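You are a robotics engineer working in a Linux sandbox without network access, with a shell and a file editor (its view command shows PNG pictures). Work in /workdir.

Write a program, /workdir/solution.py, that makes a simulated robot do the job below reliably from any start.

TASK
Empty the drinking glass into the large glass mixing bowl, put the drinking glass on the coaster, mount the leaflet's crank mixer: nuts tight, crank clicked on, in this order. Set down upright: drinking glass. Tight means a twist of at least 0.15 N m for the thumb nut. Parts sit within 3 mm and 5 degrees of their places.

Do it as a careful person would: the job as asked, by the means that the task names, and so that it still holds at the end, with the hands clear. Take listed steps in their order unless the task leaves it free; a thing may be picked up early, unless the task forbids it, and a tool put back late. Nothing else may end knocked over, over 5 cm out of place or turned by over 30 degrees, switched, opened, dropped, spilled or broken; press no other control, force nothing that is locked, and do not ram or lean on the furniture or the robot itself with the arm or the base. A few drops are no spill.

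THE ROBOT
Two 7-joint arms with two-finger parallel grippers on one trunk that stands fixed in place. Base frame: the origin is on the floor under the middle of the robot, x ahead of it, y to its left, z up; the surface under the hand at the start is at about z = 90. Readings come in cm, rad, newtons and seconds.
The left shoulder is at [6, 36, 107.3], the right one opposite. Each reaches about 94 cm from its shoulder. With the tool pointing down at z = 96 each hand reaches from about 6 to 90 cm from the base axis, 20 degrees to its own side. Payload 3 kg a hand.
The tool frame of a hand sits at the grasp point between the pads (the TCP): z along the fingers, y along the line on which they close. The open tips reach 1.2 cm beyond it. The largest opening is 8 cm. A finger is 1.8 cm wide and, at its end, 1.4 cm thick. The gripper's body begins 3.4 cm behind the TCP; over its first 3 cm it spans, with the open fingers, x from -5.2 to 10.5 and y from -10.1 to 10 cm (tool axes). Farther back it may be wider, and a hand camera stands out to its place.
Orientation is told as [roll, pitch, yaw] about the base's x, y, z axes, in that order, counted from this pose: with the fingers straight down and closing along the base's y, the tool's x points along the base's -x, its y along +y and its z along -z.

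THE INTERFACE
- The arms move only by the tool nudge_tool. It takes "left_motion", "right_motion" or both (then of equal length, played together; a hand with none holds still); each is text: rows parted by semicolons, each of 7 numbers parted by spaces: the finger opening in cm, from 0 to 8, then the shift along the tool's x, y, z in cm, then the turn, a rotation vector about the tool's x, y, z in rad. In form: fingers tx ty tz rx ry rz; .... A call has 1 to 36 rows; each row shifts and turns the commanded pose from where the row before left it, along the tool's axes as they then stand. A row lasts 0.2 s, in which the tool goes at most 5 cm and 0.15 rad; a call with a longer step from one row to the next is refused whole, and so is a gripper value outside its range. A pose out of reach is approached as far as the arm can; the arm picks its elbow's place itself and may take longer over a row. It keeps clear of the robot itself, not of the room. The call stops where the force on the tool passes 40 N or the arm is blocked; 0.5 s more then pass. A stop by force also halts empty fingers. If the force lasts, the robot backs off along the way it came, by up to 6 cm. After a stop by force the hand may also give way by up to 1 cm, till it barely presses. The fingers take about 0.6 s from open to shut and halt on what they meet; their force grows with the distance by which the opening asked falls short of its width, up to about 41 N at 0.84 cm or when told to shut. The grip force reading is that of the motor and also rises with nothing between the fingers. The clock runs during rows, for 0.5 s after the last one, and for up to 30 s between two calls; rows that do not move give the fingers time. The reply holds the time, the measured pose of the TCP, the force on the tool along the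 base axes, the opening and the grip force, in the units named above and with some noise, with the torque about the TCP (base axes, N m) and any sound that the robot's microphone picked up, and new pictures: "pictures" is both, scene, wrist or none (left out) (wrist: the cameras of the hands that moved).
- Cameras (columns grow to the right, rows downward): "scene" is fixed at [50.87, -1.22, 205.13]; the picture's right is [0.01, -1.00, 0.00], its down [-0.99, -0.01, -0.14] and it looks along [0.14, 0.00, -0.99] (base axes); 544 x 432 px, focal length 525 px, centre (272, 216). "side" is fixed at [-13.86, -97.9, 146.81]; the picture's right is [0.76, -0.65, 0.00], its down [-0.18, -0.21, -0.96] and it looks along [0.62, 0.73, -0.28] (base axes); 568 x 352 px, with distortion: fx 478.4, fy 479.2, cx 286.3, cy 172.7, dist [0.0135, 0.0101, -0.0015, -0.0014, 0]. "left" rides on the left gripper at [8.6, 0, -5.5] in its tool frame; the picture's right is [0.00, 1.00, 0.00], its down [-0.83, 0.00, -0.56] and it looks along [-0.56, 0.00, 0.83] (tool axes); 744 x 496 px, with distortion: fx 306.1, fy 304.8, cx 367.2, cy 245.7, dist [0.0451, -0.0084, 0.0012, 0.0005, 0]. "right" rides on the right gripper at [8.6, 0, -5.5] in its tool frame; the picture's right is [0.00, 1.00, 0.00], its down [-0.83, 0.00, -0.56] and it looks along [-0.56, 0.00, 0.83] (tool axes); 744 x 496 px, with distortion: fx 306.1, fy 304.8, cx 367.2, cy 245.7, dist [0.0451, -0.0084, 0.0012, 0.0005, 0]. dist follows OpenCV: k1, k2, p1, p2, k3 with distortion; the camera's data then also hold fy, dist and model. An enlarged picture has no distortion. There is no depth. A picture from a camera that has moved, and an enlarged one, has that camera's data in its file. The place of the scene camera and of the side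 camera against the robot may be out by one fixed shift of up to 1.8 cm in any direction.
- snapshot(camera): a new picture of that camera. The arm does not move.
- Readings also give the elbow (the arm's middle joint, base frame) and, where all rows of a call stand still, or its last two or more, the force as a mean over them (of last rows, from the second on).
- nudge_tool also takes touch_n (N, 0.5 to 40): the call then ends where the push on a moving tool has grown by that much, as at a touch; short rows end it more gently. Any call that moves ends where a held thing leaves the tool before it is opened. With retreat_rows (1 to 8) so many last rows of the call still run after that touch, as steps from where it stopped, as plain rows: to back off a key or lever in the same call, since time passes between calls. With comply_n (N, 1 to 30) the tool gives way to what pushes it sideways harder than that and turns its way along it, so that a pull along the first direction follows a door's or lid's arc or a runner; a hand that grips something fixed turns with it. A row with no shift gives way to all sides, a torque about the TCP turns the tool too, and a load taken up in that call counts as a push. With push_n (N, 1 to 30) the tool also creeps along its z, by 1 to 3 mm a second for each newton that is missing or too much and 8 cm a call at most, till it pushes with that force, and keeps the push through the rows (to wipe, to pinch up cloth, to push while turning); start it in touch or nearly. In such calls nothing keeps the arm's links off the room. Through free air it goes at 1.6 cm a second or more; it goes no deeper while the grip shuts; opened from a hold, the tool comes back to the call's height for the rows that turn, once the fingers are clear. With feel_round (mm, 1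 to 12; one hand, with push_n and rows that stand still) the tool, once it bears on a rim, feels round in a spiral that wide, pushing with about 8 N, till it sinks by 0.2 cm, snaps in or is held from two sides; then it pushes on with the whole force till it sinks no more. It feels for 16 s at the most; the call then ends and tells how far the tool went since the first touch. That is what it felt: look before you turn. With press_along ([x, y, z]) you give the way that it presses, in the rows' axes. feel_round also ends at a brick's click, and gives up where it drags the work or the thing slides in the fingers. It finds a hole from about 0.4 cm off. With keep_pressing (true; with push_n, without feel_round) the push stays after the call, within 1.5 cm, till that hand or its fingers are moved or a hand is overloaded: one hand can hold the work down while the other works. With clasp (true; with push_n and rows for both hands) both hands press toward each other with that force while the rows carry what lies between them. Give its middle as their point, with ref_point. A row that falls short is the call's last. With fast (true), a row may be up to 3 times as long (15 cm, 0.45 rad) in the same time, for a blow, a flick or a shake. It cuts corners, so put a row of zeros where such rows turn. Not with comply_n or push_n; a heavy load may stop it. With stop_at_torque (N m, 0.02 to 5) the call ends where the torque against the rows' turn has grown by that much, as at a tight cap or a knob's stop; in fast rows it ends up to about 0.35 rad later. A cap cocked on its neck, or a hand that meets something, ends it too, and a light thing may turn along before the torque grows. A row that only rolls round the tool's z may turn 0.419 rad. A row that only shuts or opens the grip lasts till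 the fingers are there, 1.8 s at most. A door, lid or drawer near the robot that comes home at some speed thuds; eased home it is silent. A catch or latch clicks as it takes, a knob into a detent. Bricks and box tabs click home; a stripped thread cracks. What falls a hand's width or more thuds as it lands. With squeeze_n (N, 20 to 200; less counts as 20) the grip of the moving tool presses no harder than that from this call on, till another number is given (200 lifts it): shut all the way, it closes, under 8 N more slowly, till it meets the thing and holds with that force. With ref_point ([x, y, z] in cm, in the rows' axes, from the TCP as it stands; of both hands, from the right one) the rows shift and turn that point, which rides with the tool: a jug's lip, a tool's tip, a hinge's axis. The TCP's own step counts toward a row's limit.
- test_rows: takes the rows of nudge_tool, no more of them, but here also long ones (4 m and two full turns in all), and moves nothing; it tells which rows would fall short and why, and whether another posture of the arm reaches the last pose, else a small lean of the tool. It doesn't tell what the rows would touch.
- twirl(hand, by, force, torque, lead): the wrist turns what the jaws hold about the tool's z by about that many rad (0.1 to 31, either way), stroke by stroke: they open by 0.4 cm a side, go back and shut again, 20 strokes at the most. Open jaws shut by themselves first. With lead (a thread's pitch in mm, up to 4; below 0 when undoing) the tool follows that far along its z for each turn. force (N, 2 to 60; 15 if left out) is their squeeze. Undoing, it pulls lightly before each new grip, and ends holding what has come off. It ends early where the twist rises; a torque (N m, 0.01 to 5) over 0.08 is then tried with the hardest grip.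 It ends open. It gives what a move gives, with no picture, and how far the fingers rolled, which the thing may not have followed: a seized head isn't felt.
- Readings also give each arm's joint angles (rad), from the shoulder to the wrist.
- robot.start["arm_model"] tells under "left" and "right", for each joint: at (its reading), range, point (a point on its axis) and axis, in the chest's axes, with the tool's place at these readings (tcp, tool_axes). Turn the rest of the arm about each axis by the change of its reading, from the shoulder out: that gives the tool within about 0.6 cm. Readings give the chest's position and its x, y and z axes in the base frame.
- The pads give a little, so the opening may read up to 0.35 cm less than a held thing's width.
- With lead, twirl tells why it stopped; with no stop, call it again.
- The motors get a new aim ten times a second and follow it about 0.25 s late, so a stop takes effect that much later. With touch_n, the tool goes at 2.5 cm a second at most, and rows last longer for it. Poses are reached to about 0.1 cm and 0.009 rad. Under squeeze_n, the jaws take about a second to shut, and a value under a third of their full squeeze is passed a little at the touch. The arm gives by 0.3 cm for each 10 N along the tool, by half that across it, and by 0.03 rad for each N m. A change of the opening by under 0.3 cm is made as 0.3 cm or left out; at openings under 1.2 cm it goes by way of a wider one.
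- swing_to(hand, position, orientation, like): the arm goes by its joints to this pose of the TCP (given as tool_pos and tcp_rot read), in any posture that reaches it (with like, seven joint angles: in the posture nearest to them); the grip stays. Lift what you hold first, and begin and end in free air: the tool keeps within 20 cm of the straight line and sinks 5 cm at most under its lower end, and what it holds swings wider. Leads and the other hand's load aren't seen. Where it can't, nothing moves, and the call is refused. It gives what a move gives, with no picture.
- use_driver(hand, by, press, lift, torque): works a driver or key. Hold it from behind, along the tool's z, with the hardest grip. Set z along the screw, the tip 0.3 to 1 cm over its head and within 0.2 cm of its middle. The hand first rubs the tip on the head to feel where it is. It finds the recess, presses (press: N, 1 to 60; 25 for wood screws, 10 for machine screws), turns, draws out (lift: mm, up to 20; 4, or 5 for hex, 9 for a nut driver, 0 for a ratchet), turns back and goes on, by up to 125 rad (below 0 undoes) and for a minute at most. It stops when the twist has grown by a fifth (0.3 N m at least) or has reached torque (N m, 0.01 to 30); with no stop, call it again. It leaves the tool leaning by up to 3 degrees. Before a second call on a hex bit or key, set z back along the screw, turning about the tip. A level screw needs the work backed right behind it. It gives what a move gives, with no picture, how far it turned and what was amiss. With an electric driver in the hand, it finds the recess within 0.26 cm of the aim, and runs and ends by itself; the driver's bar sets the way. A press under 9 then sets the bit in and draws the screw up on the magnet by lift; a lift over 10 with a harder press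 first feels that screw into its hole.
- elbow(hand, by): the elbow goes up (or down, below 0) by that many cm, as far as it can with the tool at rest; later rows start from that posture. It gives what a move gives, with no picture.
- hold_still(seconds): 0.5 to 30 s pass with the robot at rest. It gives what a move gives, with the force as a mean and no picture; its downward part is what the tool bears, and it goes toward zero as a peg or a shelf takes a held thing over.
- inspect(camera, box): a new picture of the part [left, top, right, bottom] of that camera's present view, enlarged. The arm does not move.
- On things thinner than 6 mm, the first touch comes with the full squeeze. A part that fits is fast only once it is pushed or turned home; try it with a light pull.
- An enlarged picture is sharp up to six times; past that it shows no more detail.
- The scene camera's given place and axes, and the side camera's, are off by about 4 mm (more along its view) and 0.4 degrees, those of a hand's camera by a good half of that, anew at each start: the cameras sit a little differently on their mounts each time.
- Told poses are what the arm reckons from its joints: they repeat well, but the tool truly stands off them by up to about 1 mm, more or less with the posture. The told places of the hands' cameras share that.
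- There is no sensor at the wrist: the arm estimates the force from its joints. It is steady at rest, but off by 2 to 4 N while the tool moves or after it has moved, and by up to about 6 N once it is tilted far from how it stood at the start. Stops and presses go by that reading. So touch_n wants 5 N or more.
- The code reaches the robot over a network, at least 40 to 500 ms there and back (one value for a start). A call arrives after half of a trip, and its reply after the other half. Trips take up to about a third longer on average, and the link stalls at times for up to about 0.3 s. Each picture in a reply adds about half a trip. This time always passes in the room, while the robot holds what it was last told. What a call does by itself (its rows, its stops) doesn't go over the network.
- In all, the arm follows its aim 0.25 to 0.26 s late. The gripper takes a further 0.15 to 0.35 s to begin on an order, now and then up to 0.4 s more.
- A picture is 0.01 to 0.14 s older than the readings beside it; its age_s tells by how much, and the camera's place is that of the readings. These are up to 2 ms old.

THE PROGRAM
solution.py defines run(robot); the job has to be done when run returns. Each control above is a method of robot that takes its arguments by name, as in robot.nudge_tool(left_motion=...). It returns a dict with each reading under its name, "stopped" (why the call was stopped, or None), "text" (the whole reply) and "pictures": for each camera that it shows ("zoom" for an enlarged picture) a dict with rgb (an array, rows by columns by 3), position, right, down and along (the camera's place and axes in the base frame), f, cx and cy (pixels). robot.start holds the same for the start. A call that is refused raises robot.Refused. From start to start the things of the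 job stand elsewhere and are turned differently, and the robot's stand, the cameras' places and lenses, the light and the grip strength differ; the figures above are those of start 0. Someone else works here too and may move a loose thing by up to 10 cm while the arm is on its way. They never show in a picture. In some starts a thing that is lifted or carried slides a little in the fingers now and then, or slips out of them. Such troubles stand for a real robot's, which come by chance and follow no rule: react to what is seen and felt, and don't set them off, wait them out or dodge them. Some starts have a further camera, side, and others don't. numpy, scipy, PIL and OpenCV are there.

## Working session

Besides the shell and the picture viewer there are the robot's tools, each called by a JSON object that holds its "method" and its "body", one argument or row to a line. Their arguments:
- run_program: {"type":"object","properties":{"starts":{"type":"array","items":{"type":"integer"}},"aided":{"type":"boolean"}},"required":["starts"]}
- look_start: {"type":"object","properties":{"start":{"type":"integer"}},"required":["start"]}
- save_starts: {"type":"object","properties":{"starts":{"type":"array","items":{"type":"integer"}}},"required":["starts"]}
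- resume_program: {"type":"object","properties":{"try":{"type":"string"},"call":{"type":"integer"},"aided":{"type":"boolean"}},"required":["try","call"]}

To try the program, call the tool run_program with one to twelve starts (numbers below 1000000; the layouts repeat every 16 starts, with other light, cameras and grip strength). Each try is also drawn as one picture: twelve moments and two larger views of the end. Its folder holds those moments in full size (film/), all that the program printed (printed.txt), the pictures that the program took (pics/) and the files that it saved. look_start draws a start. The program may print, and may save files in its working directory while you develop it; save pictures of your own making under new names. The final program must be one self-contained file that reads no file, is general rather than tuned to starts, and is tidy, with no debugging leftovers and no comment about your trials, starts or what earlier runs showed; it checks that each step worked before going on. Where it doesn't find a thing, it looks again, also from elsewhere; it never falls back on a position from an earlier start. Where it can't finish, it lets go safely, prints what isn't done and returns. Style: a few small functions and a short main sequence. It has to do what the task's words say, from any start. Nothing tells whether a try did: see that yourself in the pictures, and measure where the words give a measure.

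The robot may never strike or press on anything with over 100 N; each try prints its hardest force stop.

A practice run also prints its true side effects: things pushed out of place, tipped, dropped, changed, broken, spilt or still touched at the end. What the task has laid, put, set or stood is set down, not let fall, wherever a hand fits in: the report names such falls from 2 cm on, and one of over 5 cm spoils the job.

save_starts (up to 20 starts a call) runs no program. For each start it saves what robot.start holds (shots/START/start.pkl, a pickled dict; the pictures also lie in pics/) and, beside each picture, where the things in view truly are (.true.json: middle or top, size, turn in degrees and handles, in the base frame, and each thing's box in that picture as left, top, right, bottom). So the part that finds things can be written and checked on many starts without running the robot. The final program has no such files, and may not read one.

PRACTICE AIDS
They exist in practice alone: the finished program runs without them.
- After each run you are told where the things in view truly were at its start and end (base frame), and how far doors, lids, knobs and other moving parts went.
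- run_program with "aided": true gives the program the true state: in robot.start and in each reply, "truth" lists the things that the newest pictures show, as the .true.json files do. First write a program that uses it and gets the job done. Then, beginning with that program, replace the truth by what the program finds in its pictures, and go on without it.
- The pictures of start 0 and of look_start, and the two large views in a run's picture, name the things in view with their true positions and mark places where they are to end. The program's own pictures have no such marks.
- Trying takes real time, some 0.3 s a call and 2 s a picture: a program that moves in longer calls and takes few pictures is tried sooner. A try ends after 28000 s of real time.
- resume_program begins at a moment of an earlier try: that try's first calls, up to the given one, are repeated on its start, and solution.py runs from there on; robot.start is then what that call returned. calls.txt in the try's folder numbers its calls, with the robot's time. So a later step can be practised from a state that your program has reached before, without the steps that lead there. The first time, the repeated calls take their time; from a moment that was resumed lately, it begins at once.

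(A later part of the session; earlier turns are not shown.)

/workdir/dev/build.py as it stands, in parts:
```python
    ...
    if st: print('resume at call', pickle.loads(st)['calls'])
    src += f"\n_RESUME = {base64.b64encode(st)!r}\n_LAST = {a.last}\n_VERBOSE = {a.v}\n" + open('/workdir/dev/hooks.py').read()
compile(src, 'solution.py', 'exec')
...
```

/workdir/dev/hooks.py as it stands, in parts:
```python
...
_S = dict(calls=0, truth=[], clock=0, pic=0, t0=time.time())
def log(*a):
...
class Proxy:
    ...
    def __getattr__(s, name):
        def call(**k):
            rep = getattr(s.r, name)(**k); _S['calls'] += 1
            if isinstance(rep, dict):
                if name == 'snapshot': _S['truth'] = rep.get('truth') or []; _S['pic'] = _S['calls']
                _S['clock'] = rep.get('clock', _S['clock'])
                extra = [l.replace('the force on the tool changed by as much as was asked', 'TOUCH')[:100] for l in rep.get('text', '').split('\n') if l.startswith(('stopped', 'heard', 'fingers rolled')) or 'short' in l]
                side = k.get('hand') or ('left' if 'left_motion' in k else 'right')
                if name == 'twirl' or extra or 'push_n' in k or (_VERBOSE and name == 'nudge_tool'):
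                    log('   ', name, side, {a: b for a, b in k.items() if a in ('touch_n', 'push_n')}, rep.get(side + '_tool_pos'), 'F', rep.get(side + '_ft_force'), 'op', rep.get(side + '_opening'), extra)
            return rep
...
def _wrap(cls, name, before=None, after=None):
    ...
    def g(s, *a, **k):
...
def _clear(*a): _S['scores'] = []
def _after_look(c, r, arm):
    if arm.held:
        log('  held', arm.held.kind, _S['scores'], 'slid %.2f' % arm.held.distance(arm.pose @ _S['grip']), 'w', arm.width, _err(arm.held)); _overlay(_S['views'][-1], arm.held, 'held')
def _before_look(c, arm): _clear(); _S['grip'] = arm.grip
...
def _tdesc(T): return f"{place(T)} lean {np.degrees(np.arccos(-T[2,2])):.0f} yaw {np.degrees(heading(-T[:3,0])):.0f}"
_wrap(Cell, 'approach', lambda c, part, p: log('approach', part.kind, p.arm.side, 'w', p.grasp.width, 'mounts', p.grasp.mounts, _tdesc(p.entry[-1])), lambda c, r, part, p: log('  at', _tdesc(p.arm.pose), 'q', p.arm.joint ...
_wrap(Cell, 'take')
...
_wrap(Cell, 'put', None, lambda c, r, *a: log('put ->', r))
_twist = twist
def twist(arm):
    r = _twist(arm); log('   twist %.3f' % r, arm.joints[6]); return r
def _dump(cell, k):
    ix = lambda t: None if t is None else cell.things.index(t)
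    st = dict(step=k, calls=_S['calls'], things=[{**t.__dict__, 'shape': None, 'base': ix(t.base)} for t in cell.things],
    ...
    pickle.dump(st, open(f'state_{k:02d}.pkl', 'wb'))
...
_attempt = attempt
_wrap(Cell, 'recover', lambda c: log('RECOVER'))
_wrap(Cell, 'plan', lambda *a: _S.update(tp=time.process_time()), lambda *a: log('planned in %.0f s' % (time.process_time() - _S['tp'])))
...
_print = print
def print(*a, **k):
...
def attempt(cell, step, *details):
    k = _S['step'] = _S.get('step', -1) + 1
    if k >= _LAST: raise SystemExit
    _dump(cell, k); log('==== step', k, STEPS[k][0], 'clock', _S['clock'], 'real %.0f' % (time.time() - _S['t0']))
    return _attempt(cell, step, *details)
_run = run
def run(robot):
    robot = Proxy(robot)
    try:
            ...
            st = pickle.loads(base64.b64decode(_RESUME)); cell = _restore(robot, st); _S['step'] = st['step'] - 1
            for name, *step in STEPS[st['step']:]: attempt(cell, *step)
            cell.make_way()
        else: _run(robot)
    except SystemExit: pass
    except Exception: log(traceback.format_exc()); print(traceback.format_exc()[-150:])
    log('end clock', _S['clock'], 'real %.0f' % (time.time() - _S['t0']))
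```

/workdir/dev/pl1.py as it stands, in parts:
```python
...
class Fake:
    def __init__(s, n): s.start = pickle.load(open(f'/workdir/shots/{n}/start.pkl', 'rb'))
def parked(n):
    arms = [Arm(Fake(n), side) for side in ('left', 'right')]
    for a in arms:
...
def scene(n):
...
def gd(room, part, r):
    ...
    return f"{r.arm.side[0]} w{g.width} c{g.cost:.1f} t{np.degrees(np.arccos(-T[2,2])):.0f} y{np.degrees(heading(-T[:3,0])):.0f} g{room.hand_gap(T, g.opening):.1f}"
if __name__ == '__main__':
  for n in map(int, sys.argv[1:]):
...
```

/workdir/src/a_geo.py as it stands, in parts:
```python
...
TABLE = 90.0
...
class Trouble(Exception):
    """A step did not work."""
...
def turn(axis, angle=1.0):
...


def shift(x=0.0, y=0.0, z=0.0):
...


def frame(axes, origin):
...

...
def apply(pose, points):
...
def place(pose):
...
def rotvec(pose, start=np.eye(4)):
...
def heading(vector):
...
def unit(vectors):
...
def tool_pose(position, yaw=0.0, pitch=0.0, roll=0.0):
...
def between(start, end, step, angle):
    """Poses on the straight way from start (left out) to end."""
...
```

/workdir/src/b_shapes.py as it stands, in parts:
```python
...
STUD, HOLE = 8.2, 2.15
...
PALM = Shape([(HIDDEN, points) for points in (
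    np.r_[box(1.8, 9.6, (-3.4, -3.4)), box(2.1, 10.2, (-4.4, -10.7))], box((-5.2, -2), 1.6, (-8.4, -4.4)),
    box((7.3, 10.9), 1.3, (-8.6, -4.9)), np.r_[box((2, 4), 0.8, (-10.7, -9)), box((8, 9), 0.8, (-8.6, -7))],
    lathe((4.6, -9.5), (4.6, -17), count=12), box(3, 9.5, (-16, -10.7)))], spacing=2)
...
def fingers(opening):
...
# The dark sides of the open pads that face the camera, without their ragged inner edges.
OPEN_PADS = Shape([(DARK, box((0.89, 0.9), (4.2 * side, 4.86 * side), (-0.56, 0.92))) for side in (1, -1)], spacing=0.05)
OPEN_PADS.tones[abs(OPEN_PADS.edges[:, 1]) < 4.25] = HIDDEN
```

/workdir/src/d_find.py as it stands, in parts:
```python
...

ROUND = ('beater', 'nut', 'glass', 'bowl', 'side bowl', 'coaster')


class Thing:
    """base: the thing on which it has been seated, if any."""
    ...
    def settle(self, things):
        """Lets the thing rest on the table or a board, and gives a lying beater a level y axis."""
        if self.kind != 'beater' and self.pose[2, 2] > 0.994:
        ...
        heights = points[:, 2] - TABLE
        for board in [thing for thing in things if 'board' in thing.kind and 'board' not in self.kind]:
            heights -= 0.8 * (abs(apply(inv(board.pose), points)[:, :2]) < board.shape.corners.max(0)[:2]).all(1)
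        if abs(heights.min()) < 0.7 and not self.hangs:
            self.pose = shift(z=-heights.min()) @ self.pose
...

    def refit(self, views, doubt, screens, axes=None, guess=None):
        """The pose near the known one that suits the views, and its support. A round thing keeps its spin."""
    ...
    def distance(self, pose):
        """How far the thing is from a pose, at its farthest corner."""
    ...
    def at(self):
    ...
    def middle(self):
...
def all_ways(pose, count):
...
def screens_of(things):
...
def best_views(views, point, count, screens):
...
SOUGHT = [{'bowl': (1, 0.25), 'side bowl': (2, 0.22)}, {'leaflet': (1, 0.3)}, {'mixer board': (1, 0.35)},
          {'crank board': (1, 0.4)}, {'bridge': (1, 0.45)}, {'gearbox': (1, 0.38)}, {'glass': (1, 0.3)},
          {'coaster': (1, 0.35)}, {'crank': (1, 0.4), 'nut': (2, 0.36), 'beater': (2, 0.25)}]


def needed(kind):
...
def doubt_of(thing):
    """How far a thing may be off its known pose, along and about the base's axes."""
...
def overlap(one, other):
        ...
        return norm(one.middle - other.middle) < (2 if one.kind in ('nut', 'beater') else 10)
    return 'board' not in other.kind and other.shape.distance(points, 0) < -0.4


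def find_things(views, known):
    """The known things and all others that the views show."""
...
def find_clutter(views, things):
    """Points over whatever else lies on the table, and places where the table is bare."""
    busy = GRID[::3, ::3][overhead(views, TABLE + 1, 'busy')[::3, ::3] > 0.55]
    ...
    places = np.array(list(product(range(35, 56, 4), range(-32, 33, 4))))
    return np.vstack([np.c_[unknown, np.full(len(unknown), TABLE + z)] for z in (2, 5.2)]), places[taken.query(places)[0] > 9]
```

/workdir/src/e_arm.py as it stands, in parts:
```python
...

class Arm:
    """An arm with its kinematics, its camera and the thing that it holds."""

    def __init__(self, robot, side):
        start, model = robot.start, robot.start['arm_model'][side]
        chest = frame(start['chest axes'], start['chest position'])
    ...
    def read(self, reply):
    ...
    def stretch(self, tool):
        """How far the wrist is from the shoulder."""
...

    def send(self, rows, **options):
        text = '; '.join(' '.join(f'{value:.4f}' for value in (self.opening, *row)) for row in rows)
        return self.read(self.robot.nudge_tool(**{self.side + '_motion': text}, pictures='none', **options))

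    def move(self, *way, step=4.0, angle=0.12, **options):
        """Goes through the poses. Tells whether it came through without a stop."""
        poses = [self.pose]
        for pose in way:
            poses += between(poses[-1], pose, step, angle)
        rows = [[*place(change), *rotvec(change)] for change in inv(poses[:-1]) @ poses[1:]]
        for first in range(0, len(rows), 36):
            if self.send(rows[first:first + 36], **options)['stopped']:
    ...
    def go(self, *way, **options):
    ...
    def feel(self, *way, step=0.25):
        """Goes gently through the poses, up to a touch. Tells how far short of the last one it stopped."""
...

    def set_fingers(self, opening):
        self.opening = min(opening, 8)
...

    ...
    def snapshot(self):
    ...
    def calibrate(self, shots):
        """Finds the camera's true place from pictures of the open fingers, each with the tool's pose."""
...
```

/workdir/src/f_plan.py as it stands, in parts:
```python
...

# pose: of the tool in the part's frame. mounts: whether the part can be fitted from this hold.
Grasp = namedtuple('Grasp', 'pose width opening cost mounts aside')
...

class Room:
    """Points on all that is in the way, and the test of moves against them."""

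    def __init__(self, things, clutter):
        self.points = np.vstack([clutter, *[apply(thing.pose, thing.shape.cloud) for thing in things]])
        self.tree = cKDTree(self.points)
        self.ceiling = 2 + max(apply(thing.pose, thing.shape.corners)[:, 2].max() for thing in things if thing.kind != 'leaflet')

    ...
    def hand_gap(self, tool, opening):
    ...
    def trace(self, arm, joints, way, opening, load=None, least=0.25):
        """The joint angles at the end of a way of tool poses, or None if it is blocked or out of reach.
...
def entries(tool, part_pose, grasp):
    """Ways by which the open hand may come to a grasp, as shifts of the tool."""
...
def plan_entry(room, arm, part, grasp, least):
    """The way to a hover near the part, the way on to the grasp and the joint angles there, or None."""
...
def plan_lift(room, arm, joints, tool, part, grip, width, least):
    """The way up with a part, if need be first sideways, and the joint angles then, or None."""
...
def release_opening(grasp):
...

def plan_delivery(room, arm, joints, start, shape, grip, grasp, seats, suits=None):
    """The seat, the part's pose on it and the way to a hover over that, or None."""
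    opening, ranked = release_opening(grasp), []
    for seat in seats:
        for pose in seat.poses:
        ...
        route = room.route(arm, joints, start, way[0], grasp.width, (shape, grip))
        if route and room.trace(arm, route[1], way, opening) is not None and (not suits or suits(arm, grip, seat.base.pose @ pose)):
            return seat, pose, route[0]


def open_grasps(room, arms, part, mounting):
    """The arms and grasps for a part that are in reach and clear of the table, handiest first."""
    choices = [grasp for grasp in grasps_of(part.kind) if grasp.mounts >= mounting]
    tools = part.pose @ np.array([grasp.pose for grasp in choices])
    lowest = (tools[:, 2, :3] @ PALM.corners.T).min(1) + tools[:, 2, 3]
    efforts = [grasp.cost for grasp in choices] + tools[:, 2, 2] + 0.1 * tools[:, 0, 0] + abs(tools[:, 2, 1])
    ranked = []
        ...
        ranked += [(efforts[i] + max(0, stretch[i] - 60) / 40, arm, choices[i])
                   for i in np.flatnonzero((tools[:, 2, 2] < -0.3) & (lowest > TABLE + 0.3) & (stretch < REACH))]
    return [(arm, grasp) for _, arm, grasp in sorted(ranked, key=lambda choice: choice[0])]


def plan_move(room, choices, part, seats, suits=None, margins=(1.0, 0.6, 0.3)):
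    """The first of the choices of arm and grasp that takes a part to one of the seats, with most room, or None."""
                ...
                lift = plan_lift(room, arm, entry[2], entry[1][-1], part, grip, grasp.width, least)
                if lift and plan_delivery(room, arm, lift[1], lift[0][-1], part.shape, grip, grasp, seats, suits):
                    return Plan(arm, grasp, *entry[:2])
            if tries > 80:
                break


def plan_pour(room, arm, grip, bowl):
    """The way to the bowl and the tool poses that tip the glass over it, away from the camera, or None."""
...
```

```bash
cd /workdir; cp -r src src_v1; python - <<'E'
def sub(p, *pairs):
    s = open(p).read()
    for a, b in pairs:
        assert s.count(a) == 1, (p, a, s.count(a))
        s = s.replace(a, b)
    open(p, 'w').write(s)
sub('src/b_shapes.py', ('4.86 * side', '4.87 * side'))
sub('src/d_find.py',
("""        for board in [thing for thing in things if 'board' in thing.kind and 'board' not in self.kind]:
            heights -= 0.8 * (abs(apply(inv(board.pose), points)[:, :2]) < board.shape.corners.max(0)[:2]).all(1)
""", """        for mat in [thing for thing in things if thing.kind in MATS and self.kind not in MATS]:
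            heights -= MATS[mat.kind] * (abs(apply(inv(mat.pose), points)[:, :2]) < mat.shape.corners.max(0)[:2]).all(1)
"""),
("""'side bowl', 'coaster')
""", """'side bowl', 'coaster')
MATS = {'mixer board': 0.8, 'crank board': 0.8, 'coaster': 0.6}
"""),
('"""Lets the thing rest on the table or a board,', '"""Lets the thing rest on the table or a mat,'),
("""{'glass': (1, 0.3)},
          {'coaster': (1, 0.35)},""", """{'coaster': (1, 0.35)},
          {'glass': (1, 0.3)},"""),
("return 'board' not in other.kind and", "return other.kind not in MATS and"),
('"""Points over whatever else lies on the table, and places where the table is bare."""', '"""The spots of the table on which something else lies, and places where it is bare."""'),
("return np.vstack([np.c_[unknown, np.full(len(unknown), TABLE + z)] for z in (2, 5.2)]), places", "return unknown, places"),
)
sub('src/e_arm.py',
("""class Arm:
""", """HOME = [0, -0.8, -0.2, 2.3, -0.1, 1.6, -0.1]


class Arm:
"""),
('''    """An arm with its kinematics, its camera and the thing that it holds."""
''', '''    """An arm with its kinematics, its camera and the thing that it holds.

    grip: the held thing's pose in the tool's frame. exit: the way out while the hand is round a thing at rest."""
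'''),
("""    def send(self, rows, **options):
        text = '; '.join(' '.join(f'{value:.4f}' for value in (self.opening, *row)) for row in rows)
        return self.read(self.robot.nudge_tool(**{self.side + '_motion': text}, pictures='none', **options))

    def move(self, *way, step=4.0, angle=0.12, **options):
        \"\"\"Goes through the poses. Tells whether it came through without a stop.\"\"\"
        poses = [self.pose]
        for pose in way:
            poses += between(poses[-1], pose, step, angle)
        rows = [[*place(change), *rotvec(change)] for change in inv(poses[:-1]) @ poses[1:]]
""", """    def rows(self, way, step, angle):
        poses = [self.pose]
        for pose in way:
            poses += between(poses[-1], pose, step, angle)
        return [[*place(change), *rotvec(change)] for change in inv(poses[:-1]) @ poses[1:]]

    def motion(self, rows):
        return {self.side + '_motion': '; '.join(' '.join(f'{value:.4f}' for value in (self.opening, *row)) for row in rows)}

    def reaches(self, way):
        \"\"\"Whether the robot says that the arm can follow a way from where it is.\"\"\"
        rows = np.array(self.rows(way, 100, 2))[:36]
        allowed = (norm(rows[:, :3], axis=1).cumsum() < 390) & (norm(rows[:, 3:], axis=1).cumsum() < 12)
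        return 'short' not in self.robot.test_rows(**self.motion(rows[allowed]))['text']

    def send(self, rows, **options):
        return self.read(self.robot.nudge_tool(**self.motion(rows), pictures='none', **options))

    def move(self, *way, step=4.0, angle=0.12, **options):
        \"\"\"Goes through the poses. Tells whether it came through without a stop.\"\"\"
        rows = self.rows(way, step, angle)
"""),
("""    def set_fingers(self""", """    def swing_home(self):
        \"\"\"Rises clear of the table and goes by the joints to the parking place, in the usual posture.\"\"\"
        self.move(shift(z=max(0, 123 - self.pose[2, 3])) @ self.pose)
        self.read(self.robot.swing_to(hand=self.side, position=place(self.park).tolist(), orientation=[0, 0, 0], like=HOME))

    def set_fingers(self"""),
)
s = open('src/f_plan.py').read()
a, b = s.index('# pose: of the tool'), s.index('class Room')
s = s[:a] + '''# What a grasp is good for; each does for the ones before it as well.
SHOVE, CARRY, MOUNT = range(3)
# pose: of the tool in the part's frame. aside: how far to the side the hand comes down before it slides in.
Grasp = namedtuple('Grasp', 'pose width opening cost use aside')
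# poses: those that a part may take in the frame of the base. depth: how far above them it hovers first.
Seat = namedtuple('Seat', 'base poses depth')
# way: to a hover near the part. entry: from there to the grasp. push: a shift to make instead of taking the part.
Plan = namedtuple('Plan', 'arm grasp way entry push', defaults=[None])
ALL_ROUND = range(0, 360, 15)
REACH = 80.5


def either_side(middle, *offsets):
    return sorted({sign * middle + side * offset for offset in (0, *offsets) for sign in (1, -1) for side in (1, -1)})


def grasps(use, point, width, spins, leans, skews=(0,), backs=(0,), cost=0.0, spare=1.6, aside=0.0):
    """Ways to close on a point of a part. The hand is spun about the part's z, skewed about x,
    leans about its line of closing (degrees) and stands back along its fingers."""
    spins, skews, leans = [[(turn(axis, radians(angle)), abs(angle)) for angle in angles]
                           for axis, angles in ((Z, spins), (X, skews), (Y, leans))]
    centre, tips = shift(*point), [turn(Y, pi) @ shift(z=-back) for back in backs]
    return [Grasp(centre @ spun @ skewed @ leaning @ tip, width, min(width + spare, 8),
                  cost + min(skew, abs(skew - 90)) / 60 + (tip[2, 3] - backs[0]) / 2 + (use == MOUNT) * lean / 100, use, aside)
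            for (spun, _), (skewed, skew), (leaning, lean), tip in product(spins, skews, leans, tips)]


@lru_cache
def grasps_of(kind):
    level, across = [angle + 90 for angle in either_side(90, 10, 20)], either_side(90, *range(7, 57, 7))
    if kind == 'glass':
        sets = [grasps(MOUNT, (0, 0, 8.0), 7.8, ALL_ROUND, (0, 6, 12), aside=side) for side in (3.1, -3.1)]
    elif kind == 'bridge':
        sets = [grasps(MOUNT, (x, 0, 0), 4.8, (0, 180), either_side(0, 20), cost=abs(x) / 8, spare=2.2) for x in (0, 5, -5)]
    elif kind == 'gearbox':
        sets = [grasps(MOUNT, (0, 0, 2.1), 4, (0, 180), either_side(0, 15), spare=2),
                grasps(MOUNT, (0, 0, 4.7), 1, ALL_ROUND, either_side(0, 20), cost=0.5)]
    elif kind == 'nut':
        sets = [grasps(MOUNT, (0, 0, 1.45), 2.65, range(0, 360, 10), [0], spare=1.3),
                grasps(MOUNT, (0, 0, 1.1), 2.65, ALL_ROUND, either_side(20, 10), backs=[0.6], cost=0.3, spare=1.3)]
    elif kind == 'crank':
        sets = [grasps(MOUNT, (0, 0, 1.5), 2.2, (0, 180), [0]),
                grasps(CARRY, (5.6, 0, 3.6), 2.35, either_side(90, 10, 20), either_side(75, 8, 16, 24, 32), backs=(0.3, 0.6)),
                *[grasps(CARRY, point, width, (90, -90), across, (80, 90, 100), (0.3, 0.6), 0.3)
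                  for point, width in (((2.9, 0, 0.55), 1.1), ((0, 0, 0.95), 1.9), ((5.6, 0, 2.3), 4.6))]]
    else:
        sets = [*[grasps(MOUNT, (0, 0, z), 1.4, ALL_ROUND, either_side(lean), backs=[0.3 * (lean > 0)])
                  for lean, z in ((0, 1.95), (10, 1.8), (20, 1.85), (40, 1.8), (55, 1.7), (65, 1.65), (72, 1.6))],
                grasps(CARRY, (0, 0, 0.1), 3.7, level, across, either_side(0, 10, 20), (0.2, 0.7), 0.1, spare=1.3),
                grasps(CARRY, (0, 0, 1.5), 1.4, level, across, either_side(0, 12), [0.6], 0.5),
                grasps(CARRY, (0, 0, -2.65), 0.5, level, either_side(90, 7, 14), either_side(0, 12), [0.6], 0.4, spare=2),
                grasps(CARRY, (0, 0, -0.5), 1.8, (0, 180), across, range(69, 112, 7), [2.0], 0.7, spare=1.4),
                grasps(CARRY, (0, 0, -7.2), 2.7, level, across, either_side(0, 9), (0.3, 0.7), 0.6, spare=2),
                grasps(SHOVE, (0, 0, -7), 2.7, level, across, either_side(36, 9, 18), (0.3, 0.7), spare=2.8)]
    return sum(sets, [])


''' + s[b:]
open('src/f_plan.py', 'w').write(s)
sub('src/f_plan.py',
("""    def __init__(self, things, clutter):
        self.points = np.vstack([clutter, *[apply(thing.pose, thing.shape.cloud) for thing in things]])
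""", """    def __init__(self, things, clutter, clutter_height):
        self.points = np.vstack([*[np.c_[clutter, np.full(len(clutter), TABLE + z)] for z in np.linspace(2, clutter_height, 3)],
                                 *[apply(thing.pose, thing.shape.cloud) for thing in things]])
"""),
("""def plan_delivery(room, arm, joints, start, shape, grip, grasp, seats, suits=None):
    \"\"\"The seat, the part's pose on it and the way to a hover over that, or None.\"\"\"
    opening, ranked = release_opening(grasp), []
""", """def plan_delivery(room, arm, joints, lead, shape, grip, grasp, seats, suits=None):
    \"\"\"The seat, the part's pose on it and the way to a hover over that from the end of the way lead, or None.\"\"\"
    opening, start, ranked = release_opening(grasp), lead[-1], []
"""),
("""        if route and room.trace(arm, route[1], way, opening) is not None and (not suits or suits(arm, grip, seat.base.pose @ pose)):
            return seat, pose, route[0]
""", """        if route and room.trace(arm, route[1], way, opening) is not None and arm.reaches([*lead, *route[0], *way]):
            if not suits or suits(arm, grip, seat.base.pose @ pose):
                return seat, pose, route[0]
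"""),
("""def open_grasps(room, arms, part, mounting):
    \"\"\"The arms and grasps for a part that are in reach and clear of the table, handiest first.\"\"\"
    choices = [grasp for grasp in grasps_of(part.kind) if grasp.mounts >= mounting]
    tools = part.pose @ np.array([grasp.pose for grasp in choices])
    lowest = (tools[:, 2, :3] @ PALM.corners.T).min(1) + tools[:, 2, 3]
""", """def open_grasps(arms, part, use, failed):
    \"\"\"The arms and grasps for a part that are in reach, clear of the table and unlike the failed ones, handiest first.\"\"\"
    choices = [grasp for grasp in grasps_of(part.kind) if grasp.use >= use]
    tools = part.pose @ np.array([grasp.pose for grasp in choices])
    usable = (tools[:, 2, 2] < -0.3) & ((tools[:, 2, :3] @ PALM.corners.T).min(1) + tools[:, 2, 3] > TABLE + 0.3)
    for tool in failed:
        usable &= norm((tools - tool) @ np.diag([6, 6, 6, 1]), axis=(1, 2)) > 2.5
"""),
("""                   for i in np.flatnonzero((tools[:, 2, 2] < -0.3) & (lowest > TABLE + 0.3) & (stretch < REACH))]
""", """                   for i in np.flatnonzero(usable & (stretch < REACH))]
"""),
("""                if lift and plan_delivery(room, arm, lift[1], lift[0][-1], part.shape, grip, grasp, seats, suits):
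                    return Plan(arm, grasp, *entry[:2])
            if tries > 80:
                break
""", """                if lift and plan_delivery(room, arm, lift[1], entry[0] + entry[1] + lift[0], part.shape, grip, grasp, seats, suits):
                    return Plan(arm, grasp, *entry[:2])
            if tries > 80:
                break


def plan_shove(room, choices, part):
    \"\"\"A plan that pushes a lying beater out into the open with the hand loosely round it, or None.\"\"\"
    tall = cKDTree(room.points[room.points[:, 2] > TABLE + 7, :2])
    for least, (arm, grasp) in product((0.8, 0.3), choices):
        tool = part.pose @ grasp.pose
        if room.hand_gap(tool, grasp.opening) > least and (entry := plan_entry(room, arm, part, grasp, least)):
            pushes = [part.pose[:3, 1] * length + 0.1 * Z for length in (7, -7, 5, -5)]
            for push in sorted(pushes, key=lambda push: -tall.query((place(tool) + push)[:2])[0])[:2]:
                if room.trace(arm, entry[2], [tool, shift(*push) @ tool], grasp.opening, None, least) is not None:
                    return Plan(arm, grasp, *entry[:2], push)
"""),
)
E
cat > src/g_job.py <<'E'


# ---------------------------------------------------------------- looking, taking and putting

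# Where a hand looks the table over from: x, y on its own side, z and pitch.
LOOKOUTS = [(52, 34, 128, 0.3), (68, 30, 124, 0.15), (68, 8, 122, 0), (50, 8, 128, 0.3)]
# For each part: what it goes on, its poses there and how far above them it is clear of that.
MOUNTS = {
    'glass': ('coaster', [all_ways(shift(z=0.6), 24)], 2),
    'bridge': ('bowl', [all_ways(turn(Z, pi / 2) @ shift(z=11.35), 2)], 3),
    'beater': ('bridge', [[shift(x) @ spin for spin in all_ways(shift(), 24)] for x in (HOLE, -HOLE)], 10.6),
    'gearbox': ('bridge', [all_ways(shift(z=0.68), 2)], 3.2),
    'nut': ('gearbox', [[shift(x) @ spin for spin in all_ways(shift(z=1), 24)] for x in (STUD, -STUD)], 2.2),
    'crank': ('gearbox', [all_ways(shift(z=4.1), 2)], 1.7),
}
# A held part may be as it was, have sagged or have turned: the support that each needs more, and the doubt.
SLIDES = [(0, [0.03] * 3 + [0.003] * 3), (0.02, [0.04, 0.04, 0.6] + [0.003] * 3), (0.06, [0.4] * 3 + [0.12] * 3)]
# How high the unknown things are taken to be: on the safe side first, then as low as they usually are.
CLUTTER_HEIGHTS = (6.5, 5.2)


class Cell:
    """The arms and what is known of the table. failed: tool poses of grasps that did not work."""

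    def __init__(self, robot):
        self.robot, self.arms = robot, [Arm(robot, side) for side in ('left', 'right')]
        self.things, self.failed, self.surveys = [], [], 0
        self.clutter, self.clutter_height, self.places = None, CLUTTER_HEIGHTS[0], None
        self.table = Thing('coaster', shift(z=TABLE))

    def all(self, kind, loose=False):
        found = [thing for thing in self.things if thing.kind == kind and not (loose and thing.base)]
        if not found:
            raise Trouble(f'the {kind} is not to be seen')
        return found

    def holder(self):
        return next((arm for arm in self.arms if arm.held), None)

    def others(self, *but):
        return [thing for thing in self.things if thing not in (*but, *[arm.held for arm in self.arms])]

    def screens(self, *but):
        return [(thing.shape, thing.pose) for thing in self.others(*but) if thing.kind != 'glass']

    def room(self, *but):
        return Room(self.others(*but), self.clutter, self.clutter_height)

    def relocate(self, thing, pose):
        for rider in [other for other in self.things if other.base is thing]:
            self.relocate(rider, pose @ inv(thing.pose) @ rider.pose)
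        thing.pose = pose

    def route(self, arm, goal):
        """A way to a pose high over the table, or None."""
        route = self.things and self.room().route(arm, arm.joints, arm.pose, goal, round(arm.width, 1), arm.load, -2)
        way = route[0] if route else [shift(z=max(0, 122 - arm.pose[2, 3])) @ arm.pose, goal]
        return way if arm.reaches(way) else None

    def make_way(self, arm=None):
        """Parks the arms but this one and one that steadies something."""
        for other in self.arms:
            if other is not arm and not other.exit and norm(place(other.pose) - place(other.park)) > 2:
                if way := self.route(other, other.park):
                    other.go(*way)
                if not other.held and (not way or abs(other.joints - HOME).max() > 0.8):
                    other.swing_home()

    def survey(self):
        """Looks the table over, each time from other places, and finds anew what is not where it was."""
        views, back, yaw = [], (0, 8, 3)[self.surveys % 3], (0, 0.4, -0.4)[self.surveys % 3]
        for arm in self.arms:
            self.make_way(arm)
            shots = []
            if not arm.held and arm.opening < 8:
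                arm.set_fingers(8)
            for x, y, z, pitch in LOOKOUTS:
                if way := self.route(arm, tool_pose((x - back, y * arm.sign, z), yaw * arm.sign, 0 if arm.held else pitch)):
                    arm.go(*way)
                shots.append((arm.snapshot(), arm.pose))
            if not self.surveys:
                arm.calibrate(shots)
            views += [arm.view(*shot) for shot in shots]
        self.surveys += 1
        lost = [thing for thing in self.others() if not thing.base and not self.finds_again(thing, views)]
        known = [thing for thing in self.things if thing not in lost]
        self.things = find_things(views, known)
        for old, new in product(lost, self.things[len(known):]):
            for rider in [thing for thing in known if thing.base is old and old.kind == new.kind]:
                rider.base = new
                self.relocate(rider, shift(*new.at - old.at) @ rider.pose)
        self.clutter, self.places = find_clutter(views, self.others())

    def finds_again(self, thing, views):
        screens = screens_of(self.others(thing))
        pose, score = thing.refit(best_views(views, thing.middle, 4, []) or views, doubt_of(thing), screens)
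        return score > needed(thing.kind) and thing.distance(pose) < 0.8

    def look(self, arm):
        """A view from the arm's camera. The hold on its load is measured in it."""
        picture = arm.snapshot()
        if part := arm.held:
            views, screens, axes = [arm.view(picture, arm.pose, False)], self.screens(), shift(*place(arm.pose))
            finds = [(*part.refit(views, doubt, screens, axes), cost) for cost, doubt in SLIDES]
            if max(score for _, score, _ in finds) < 0.4:
                guesses = [shift(z=-sag) @ arm.pose @ turn(axis, angle) @ arm.grip
                           for sag, axis, angle in product((0, 1), (X, Y, Z), (-0.6, -0.3, 0.3, 0.6))]
                finds += [(*part.refit(views, SLIDES[2][1], screens, axes, guess), 0.17) for guess in guesses]
            pose, score, cost = max(finds, key=lambda find: find[1] - find[2])
            if score - cost < 0.25 or arm.width < 0.2:
                raise Trouble(f'the {part.kind} has slipped in the hand')
            part.pose, arm.grip = pose, inv(arm.pose) @ pose
        return arm.view(picture, arm.pose)

    def measure(self, thing, views):
        """Sets a thing's pose from near views. Tells how far that is from the one known before."""
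        pose, score = thing.refit(views, doubt_of(thing), self.screens(thing))
        aslant = thing.kind == 'bowl' and views[-1].camera[2, 2] > -0.97
        if score < (0.12 if aslant else 0.27) or aslant and thing.distance(pose) > 1.2:
            raise Trouble(f'the {thing.kind} is not where it was')
        moved = thing.distance(pose)
        if not aslant:
            self.relocate(thing, pose)
        return moved

    def overview(self):
        """Measures the bowl from straight above, where its rim shows truly, and returns that view."""
        bowl = self.all('bowl')[0]
        free = sorted([arm for arm in self.arms if not arm.held], key=lambda arm: -arm.sign * bowl.at[1])
        for arm, yaw in product(free, (0, 0.6, 1.2, 1.6)):
            tool = tool_pose((0, 0, 0), yaw * arm.sign, 0.6)
            tool = shift(*bowl.at + 36 * Z - apply(tool, (8.6, 0, -5.5))) @ tool
            if arm.stretch(tool) < 78:
                self.make_way(arm)
                if way := self.route(arm, tool):
                    arm.set_fingers(8)
                    arm.go(*way)
                    view = self.look(arm)
                    self.measure(bowl, [view])
                    return view
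        raise Trouble('the bowl is out of reach')

    def seats(self, kind):
        """The seats for a kind of part that are still free."""
        base, sites, depth = MOUNTS[kind]
        base = self.all(base)[0]
        taken = [thing.at for thing in self.things if thing.kind == kind and thing.base]
        return [Seat(base, poses, depth) for poses in sites if all(norm(place(base.pose @ poses[0]) - at) > 2 for at in taken)]

    def stops(self, part):
        """The seats for a part, then places on the table to take it anew, each with the test that it leads on."""
        room, stops = self.room(part), [(self.seats(part.kind), None)]
        rests = {'beater': [turn(Y, 1.48)], 'crank': [shift(), part.pose]}.get(part.kind, [shift()])
        spots = {tuple(min(self.places, key=lambda spot: norm(spot - (44, y)))) for y in (0, 18, -18)}
        for rest in rests:
            points = apply(rest, part.shape.corners)
            rest = shift(*-(points.min(0) + points.max(0))[:2] / 2, -points[:, 2].min()) @ rest

            def leads_on(arm, grip, pose, seats=stops[-1][0], use=MOUNT if len(stops) == 1 else CARRY, known={}):
                if (key := (use, pose.tobytes())) not in known:
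                    staged = Thing(part.kind, pose)
                    known[key] = plan_move(room, open_grasps(self.arms, staged, use, []), staged, seats, None, [1.0])
                return known[key]
            stops.append(([Seat(self.table, [shift(*spot) @ pose for pose in all_ways(rest, 12)], 2) for spot in spots], leads_on))
        return stops

    def plan(self, parts, suits=None):
        """A part, and a plan that takes it to its seat, or else to a stop on the way, or else pushes it free."""
        self.make_way()
        for self.clutter_height, level, part in product(CLUTTER_HEIGHTS, range(3), parts):
            room, stops = self.room(part), self.stops(part)
            if level < len(stops):
                choices = open_grasps(self.arms, part, CARRY if level else MOUNT, self.failed)
                plan = plan_move(room, choices, part, stops[level][0], stops[level][1] or suits)
            else:
                plan = part.kind == 'beater' and plan_shove(room, open_grasps(self.arms, part, SHOVE, self.failed), part)
            if plan:
                return part, plan
        raise Trouble(f'no hand can get at the {parts[0].kind}')

    def reach_for(self, part, choices):
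        """Brings an open hand round a part of the mixer, by the first arm and grasp that will do, and returns the arm."""
        room = self.room(*[thing for thing in self.things if thing.base and thing.kind != 'glass'])
        for arm, grasp in choices:
            self.make_way(arm)
            if (entry := plan_entry(room, arm, part, grasp, 0.3)) and arm.reaches(entry[0] + entry[1]):
                self.approach(room, part, Plan(arm, grasp, *entry[:2]))
                return arm
        raise Trouble(f'no hand can get at the {part.kind}')

    def approach(self, room, part, plan):
        """Brings the open hand round a part, minding the part on the way."""
        arm, grasp = plan.arm, plan.grasp
        self.failed.append(plan.entry[-1])
        arm.set_fingers(grasp.opening)
        arm.go(*plan.way)
        views = [self.look(arm)]
        self.measure(part, views)
        entry = [shift(*place(pose) - place(plan.entry[-1])) @ part.pose @ grasp.pose for pose in plan.entry]
        if room.trace(arm, arm.joints, [arm.pose, *entry], grasp.opening, None, 0.1) is None:
            raise Trouble(f'the way to the {part.kind} is blocked')
        arm.go(entry[0])
        arm.grasp, arm.exit = grasp, entry[-2::-1]
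        if arm.feel(*entry[1:]) > 0.6:
            raise Trouble(f'the hand met something on its way to the {part.kind}')
        self.measure(part, [*views, self.look(arm)])
        arm.feel(part.pose @ grasp.pose)
        self.failed.pop()

    def close(self, arm, part):
        """Shuts the hand on a part and measures the part as the fingers have lined it up."""
        arm.set_fingers(0)
        off_middle = apply(inv(arm.pose) @ part.pose, place(arm.grasp.pose))[1]
        self.relocate(part, shift(*-off_middle * arm.pose[:3, 1]) @ part.pose)
        self.failed.append(arm.pose)
        if arm.width < 0.2 or abs(arm.width - arm.grasp.width) > 0.8 or self.measure(part, [self.look(arm)]) > 1.6:
            raise Trouble(f'the fingers have no good hold on the {part.kind}')
        self.failed.pop()

    def take(self, part, plan):
        arm = plan.arm
        self.approach(self.room(part), part, plan)
        if plan.push is not None:
            arm.feel(shift(*plan.push) @ arm.pose)
            arm.exit = [shift(*plan.push) @ pose for pose in arm.exit]
            raise Trouble(f'the {part.kind} had to be pushed free')
        self.close(arm, part)
        arm.held, arm.grip = part, inv(arm.pose) @ part.pose
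        for least in (1.0, 0.6, 0.3, 0):
            if lift := plan_lift(self.room(), arm, arm.joints, arm.pose, part, arm.grip, round(arm.width, 1), least):
                break
        else:
            self.failed.append(arm.pose)
            raise Trouble(f'there is no way to lift the {part.kind}')
        arm.exit = []
        arm.go(*lift[0], step=2.5)
        self.look(arm)
        return arm

    def align(self, arm, seat, pose, height, asides=()):
        """Brings the load to a height over its seat, by what the camera shows of both."""
        def hover():
            return shift(z=height) @ seat.base.pose @ pose @ inv(arm.grip)
        views, room = [], self.room()
        for aside in asides:
            tool = shift(*unit(hover()[:3, 1] * [1, 1, 0]) * aside) @ hover()
            if room.trace(arm, arm.joints, [arm.pose, tool], round(arm.width, 1), arm.load) is not None:
                arm.go(tool)
                views.append(self.look(arm))
        for _ in range(4):
            arm.go(hover())
            views.append(self.look(arm))
            if seat.base is not self.table:
                self.measure(seat.base, views)
            if arm.held.distance(hover() @ arm.grip) < 0.4:
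                return
        raise Trouble(f'the {arm.held.kind} does not come into line')

    def sink(self, arm, tool, top, bottom, step):
        """Goes down between two heights over a tool pose, first by short steps that steer it onto the plumb line."""
        return all(arm.feel(shift(z=z) @ tool, step=step) < 0.3 for z in (top - 0.2, top - 0.5, top - 0.8, bottom))

    def lower(self, arm, seat, pose, offset):
        """Lowers the load onto its seat, offset along the tool's x and y. Tells whether it went all the way."""
        part, staged, height = arm.held, seat.base is self.table, seat.depth
        self.align(arm, seat, pose, height, (3.5, -3.5) * (not staged and part.kind in ('gearbox', 'nut', 'crank')))
        if height > 5:
            if not self.sink(arm, seat.base.pose @ pose @ inv(arm.grip), height, 2.4, 0.4):
                return False
            self.align(arm, seat, pose, height := 2.4)
        goal = seat.base.pose @ pose
        self.sink(arm, goal @ inv(arm.grip) @ shift(*offset), height, -0.3, 0.12)
        self.look(arm)
        return abs(apply(part.pose, part.shape.corners) - apply(goal, part.shape.corners))[:, 2].max() < (1 if staged else 0.45)

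    def release(self, arm, part):
        arm.held, arm.exit = None, []
        arm.set_fingers(release_opening(arm.grasp))
        arm.go(*[shift(*step) @ arm.pose for step in entries(arm.pose, part.pose, arm.grasp)[0][::-1]], step=2)

    def put(self, arm):
        """Puts the load on its seat, or else at a stop on the way. Tells whether it is seated."""
        self.make_way(arm)
        part, stops = arm.held, self.stops(arm.held)[arm.grasp.use < MOUNT:]
        for seats, suits in stops + [(seats, None) for seats, suits in stops if suits]:
            if delivery := plan_delivery(self.room(), arm, arm.joints, [arm.pose], part.shape, arm.grip, arm.grasp, seats, suits):
                break
        else:
            self.set_down(arm)
            raise Trouble(f'there is no way to carry the {part.kind} on')
        seat, pose, way = delivery
        arm.go(*way)
        for offset in ((0, 0), (0.13, 0), (-0.13, 0), (0, 0.13), (0, -0.13)):
            if self.lower(arm, seat, pose, offset):
                break
            arm.go(shift(z=seat.depth + (seat.base.pose @ pose)[2, 3] - part.at[2]) @ arm.pose, step=1)
        else:
            raise Trouble(f'the {part.kind} does not go home')
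        if part.kind == 'crank' and seat.base is not self.table:
            pose = shift(z=-0.7) @ pose
            self.click(arm)
        self.release(arm, part)
        part.pose = seat.base.pose @ pose
        if self.measure(part, [self.look(arm)]) < 0.9 and seat.base is not self.table:
            part.base = seat.base
        return bool(part.base)

    def click(self, arm):
        for push in (15, 30):
            if 'snap' in arm.send(np.zeros((8, 6)), push_n=push)['text']:
                return
        raise Trouble('the crank does not click on')

    def set_down(self, arm):
        """Lowers the load onto a bare place as the hand holds it, till it touches, and lets go."""
        part, spot = arm.held, min(self.places, key=lambda spot: norm(spot - (44, 18 * arm.sign)))
        arm.move(shift(z=max(0, 120 - arm.pose[2, 3])) @ arm.pose)
        arm.go(shift(*spot - part.middle[:2]) @ arm.pose)
        arm.feel(shift(z=TABLE + 1 - arm.pose[2, 3]) @ arm.pose, step=0.4)
        self.release(arm, part)

    def let_go(self):
        """Frees the hands from what they are round, and from a load that has slipped out of place."""
        reply = self.robot.hold_still(seconds=1)
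        for arm in self.arms:
            arm.read(reply)
            if arm.held and arm.width < 0.2:
                self.things.remove(arm.held)
                arm.held = None
            if way := arm.exit:
                arm.held, arm.exit = None, []
                arm.set_fingers(arm.grasp.opening)
                arm.move(*way, step=1)
        if arm := self.holder():
            try:
                self.look(arm)
            except Trouble:
                self.set_down(arm)
E
cat > src/h_main.py <<'E'


# ---------------------------------------------------------------- the job

def pour(cell):
    bowl, glasses = cell.all('bowl')[0], cell.all('glass')
    arm = cell.holder() or cell.take(*cell.plan(glasses, lambda arm, grip, _: plan_pour(cell.room(*glasses), arm, grip, bowl)))
    cell.make_way(arm)
    if not (plan := plan_pour(cell.room(), arm, arm.grip, bowl)):
        raise Trouble('there is no room to pour')
    arm.go(*plan[0], step=2.5)
    cell.measure(bowl, [cell.look(arm)])
    arm.go(*plan[1], step=1, angle=0.036)
    cell.robot.hold_still(seconds=3)
    arm.go(*plan[1][::-1])


def mount(cell, kind):
    if kind == 'bridge':
        cell.overview()
    for _ in range(5):
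        if cell.put(cell.holder() or cell.take(*cell.plan(cell.all(kind, loose=True)))):
            return
    raise Trouble(f'the {kind} does not stay in its place')


def from_above(arms, part):
    return [(arm, grasp) for arm, grasp in open_grasps(arms, part, MOUNT, []) if grasp.pose[2, 2] < -0.999]


def stroke(arm, sink, step, torque):
    """Grips the nut with the wrist wound back and turns it on. Tells whether the twist rose to torque."""
    arm.send([np.zeros(6)] + [(0, 0, 0, 0, 0, -0.4)] * int((arm.joints[6] - arm.limits[6, 0] - 0.1) / 0.4))
    arm.set_fingers(0)
    if abs(arm.width - arm.grasp.width) > 0.5:
        raise Trouble('the fingers have no good hold on the nut')
    stopped = arm.send([(0, 0, sink, 0, 0, 0)] + [(0, 0, 0, 0, 0, step)] * 12, stop_at_torque=torque)['stopped']
    arm.set_fingers(arm.grasp.opening)
    return 'torque' in (stopped or '')


def screw(cell):
    """One hand steadies the far end of the bridge while the other runs a nut down and tightens it."""
    gearbox, nut = cell.all('gearbox')[0], next(nut for nut in cell.all('nut') if nut.base and not nut.tight)
    end = np.sign(apply(inv(gearbox.pose), nut.at)[0])
    helper, arm = sorted(cell.arms, key=lambda arm: arm.sign * (nut.at - gearbox.at)[1])
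    cell.reach_for(gearbox, product([helper], grasps(CARRY, (-7.5 * end, 0, -0.3), 4.8, [90 - 90 * end], (-25, -20, -32))))
    cell.close(helper, gearbox)
    cell.reach_for(nut, from_above([arm], nut))
    for _ in range(14):
        sink = np.clip(apply(inv(gearbox.pose), nut.at)[2] - 0.4, 0, 0.076)
        nut.pose = shift(z=-sink) @ nut.pose
        if tight := stroke(arm, sink, 0.4, 0.2) and stroke(arm, 0, 0.1, 0.22):
            break
    views = [cell.look(arm)]
    cell.release(arm, nut)
    views.append(cell.look(arm))
    cell.release(helper, gearbox)
    cell.measure(gearbox, views)
    nut.pose, _ = nut.refit(views, [0.05, 0.05, 0.5] + [0.003] * 3, cell.screens(nut))
    nut.tight = tight and apply(inv(gearbox.pose), nut.at)[2] < 0.8
    if not nut.tight:
        raise Trouble('the nut does not get tight')


def centre(cell):
    """Moves the mixer back to the middle of the bowl, should it have shifted."""
    bowl, gearbox = cell.all('bowl')[0], cell.all('gearbox')[0]
    for _ in range(4):
        cell.measure(gearbox, [cell.overview()])
        askew = heading(gearbox.pose[:3, 0]) % pi - pi / 2
        goal = shift(*bowl.at[:2], gearbox.at[2]) @ turn(Z, -askew) @ shift(*-gearbox.at) @ gearbox.pose
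        if norm(place(goal) - gearbox.at) < 0.17 and abs(askew) < 0.04:
            return
        change = goal @ inv(gearbox.pose)
        arm = cell.reach_for(gearbox, from_above(cell.arms, gearbox))
        cell.close(arm, gearbox)
        arm.feel(change @ arm.pose, step=0.1)
        cell.relocate(gearbox, change @ gearbox.pose)
        cell.release(arm, gearbox)
    raise Trouble('the mixer does not stay in the middle of the bowl')


STEPS = [('empty the glass into the bowl', pour), ('put the glass on the coaster', mount, 'glass'),
         ('set the bridge on the bowl', mount, 'bridge'), *[('hang a beater in the bridge', mount, 'beater')] * 2,
         ('put the gearbox on', mount, 'gearbox'), *[('put a nut on', mount, 'nut'), ('tighten a nut', screw)] * 2,
         ('centre the mixer', centre), ('click the crank on', mount, 'crank')]


def attempt(cell, step, *details):
    """Does a step and tells whether it worked. After a mishap it looks everything over and tries anew."""
    for tries in range(6):
        try:
            if tries:
                cell.let_go()
            if tries or not cell.things:
                cell.survey()
            step(cell, *details)
            return True
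        except (Trouble, cell.robot.Refused) as trouble:
            print(trouble)
    return False


def withdraw(cell):
    cell.let_go()
    if arm := cell.holder():
        cell.set_down(arm)
    cell.make_way()


def run(robot):
    cell = Cell(robot)
    for done, (_, *step) in enumerate(STEPS):
        if not attempt(cell, *step):
            print('Not done:', '; '.join(name for name, *_ in STEPS[done:]))
            break
    attempt(cell, withdraw)
E
python - <<'E'
p='/workdir/dev/hooks.py'; s=open(p).read()
def sub(a,b):
    global s
    assert s.count(a)==1,a
    s=s.replace(a,b)
sub("""                side = k.get('hand')""","""                if name == 'test_rows':
                    if extra: log('    test', rep['text'][:150])
                    return rep
                if name == 'swing_to': log('    swing', k['hand'])
                if 'stop_at_torque' in k: extra.append(rep[('left' if 'left_motion' in k else 'right') + '_moment'])
                side = k.get('hand')""")
sub("""_wrap(Cell, 'approach', lambda c, part, p: log('approach', part.kind, p.arm.side, 'w', p.grasp.width, 'mounts', p.grasp.mounts, _tdesc(p.entry[-1])), lambda c, r, part, p: log('  at', _tdesc(p.arm.pose), 'q', p.arm.joints))""",
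"""_wrap(Cell, 'approach', lambda c, room, part, p: log('approach', part.kind, p.arm.side, 'w', p.grasp.width, 'use', p.grasp.use, _tdesc(p.entry[-1]), p.push), lambda c, r, room, part, p: log('  at', _tdesc(p.arm.pose), 'q', p.arm.joints))
_wrap(Cell, 'close', None, lambda c, r, arm, part: log('  closed', arm.width, arm.reply[arm.side + '_finger_force']))""")
a=s.index("_twist = twist"); b=s.index("def _dump")
s=s[:a]+s[b:]
sub("_wrap(Cell, 'recover', lambda c: log('RECOVER'))","_wrap(Cell, 'let_go', lambda c: log('LETGO'))\n_wrap(Cell, 'set_down', lambda *a: log('SETDOWN'))")
sub("""    k = _S['step'] = _S.get('step', -1) + 1
    if k >= _LAST: raise SystemExit
    _dump(cell, k); log('==== step', k, STEPS[k][0], 'clock', _S['clock'], 'real %.0f' % (time.time() - _S['t0']))
""","""    k = _S['step'] = _S.get('step', -1) + 1
    _dump(cell, k); log('==== step', k, step.__name__, *details, 'clock', _S['clock'], 'real %.0f' % (time.time() - _S['t0']))
    if k >= _LAST: raise SystemExit
""")
sub("""            for name, *step in STEPS[st['step']:]: attempt(cell, *step)
            cell.make_way()""","""            del STEPS[:st['step']]; Cell.__new__ = lambda *a: cell; Cell.__init__ = lambda *a: None
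            _run(robot)""")
s=s.replace("""print(traceback.format_exc()[-150:])""","""_print(traceback.format_exc()[-150:])""")
s=s.replace("""def _after_look(c, r, arm):""","""_stroke = stroke
def stroke(arm, *a):
    r = _stroke(arm, *a); log('   stroke', a, r, 'q7 %.2f' % arm.joints[6]); return r
def _after_look(c, r, arm):""")
s=s.replace("""_S['scores'], 'slid""","""_S['scores'][:3], max(_S['scores']), 'slid""")
open(p,'w').write(s)
p='/workdir/dev/pl1.py'; s=open(p).read()
s=s.replace("""start.pkl', 'rb'))
""","""start.pkl', 'rb'))
    def test_rows(s, **k): return {'text': ''}
""",1)
s=s[:s.index("if __name__")]
open(p,'w').write(s)
E
cd dev; rm clutter*.pkl; cat > pl3.py <<'E'
from pl1 import *
def make(n):
    c = Cell(Fake(n)); c.arms = parked(n); c.things, c.clutter, c.places = scene(n)
    return c
def skew(g): return np.degrees(np.arcsin(abs(g.pose[2, 1])))
if __name__ == '__main__':
  for n in map(int, sys.argv[1:]):
    c = make(n); out = []
    for kind in ('glass', 'bridge', 'beater', 'beater', 'gearbox', 'nut', 'nut', 'crank'):
        loose = [p for p in c.all(kind) if not p.base]; t0 = time.time()
        try:
            part, plan = c.plan(loose); txt = gd(c.room(part), part, plan) + f' m{plan.grasp.use} sk{skew(plan.grasp):.0f}' + (f' PUSH{plan.push.round(0)}' if plan.push is not None else '')
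        except Trouble: part, txt = loose[0], 'NONE'
        seat = c.seats(kind)[0]; part.pose, part.base = seat.base.pose @ seat.poses[0], seat.base
        if kind in ('beater', 'crank') or 'g1.' not in txt or ' m2' not in txt: out.append(f'{kind[:3]}: {txt} {time.time() - t0:.0f}s')
    print(n, ' | '.join(out), flush=True)
E
export OMP_NUM_THREADS=1; python pl3.py 0 1 2 3 4 5 6 7 > a.txt 2>&1 & python pl3.py 8 9 10 11 12 13 14 15 > b.txt 2>&1; wait; cat a.txt b.txt
```

```text
Traceback (most recent call last):
  File "/workdir/dev/pl3.py", line 12, in <module>
    part, plan = c.plan(loose); txt = gd(c.room(part), part, plan) + f' m{plan.grasp.use} sk{skew(plan.grasp):.0f}' + (f' PUSH{plan.push.round(0)}' if plan.push is not None else '')
                 ~~~~~~^^^^^^^
  File "solution", line 1083, in plan
  File "solution", line 854, in open_grasps
ValueError: The truth value of an array with more than one element is ambiguous. Use a.any() or a.all()
Traceback (most recent call last):
  File "/workdir/dev/pl3.py", line 12, in <module>
    part, plan = c.plan(loose); txt = gd(c.room(part), part, plan) + f' m{plan.grasp.use} sk{skew(plan.grasp):.0f}' + (f' PUSH{plan.push.round(0)}' if plan.push is not None else '')
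                 ~~~~~~^^^^^^^
  File "solution", line 1083, in plan
  File "solution", line 854, in open_grasps
ValueError: The truth value of an array with more than one element is ambiguous. Use a.any() or a.all()
```

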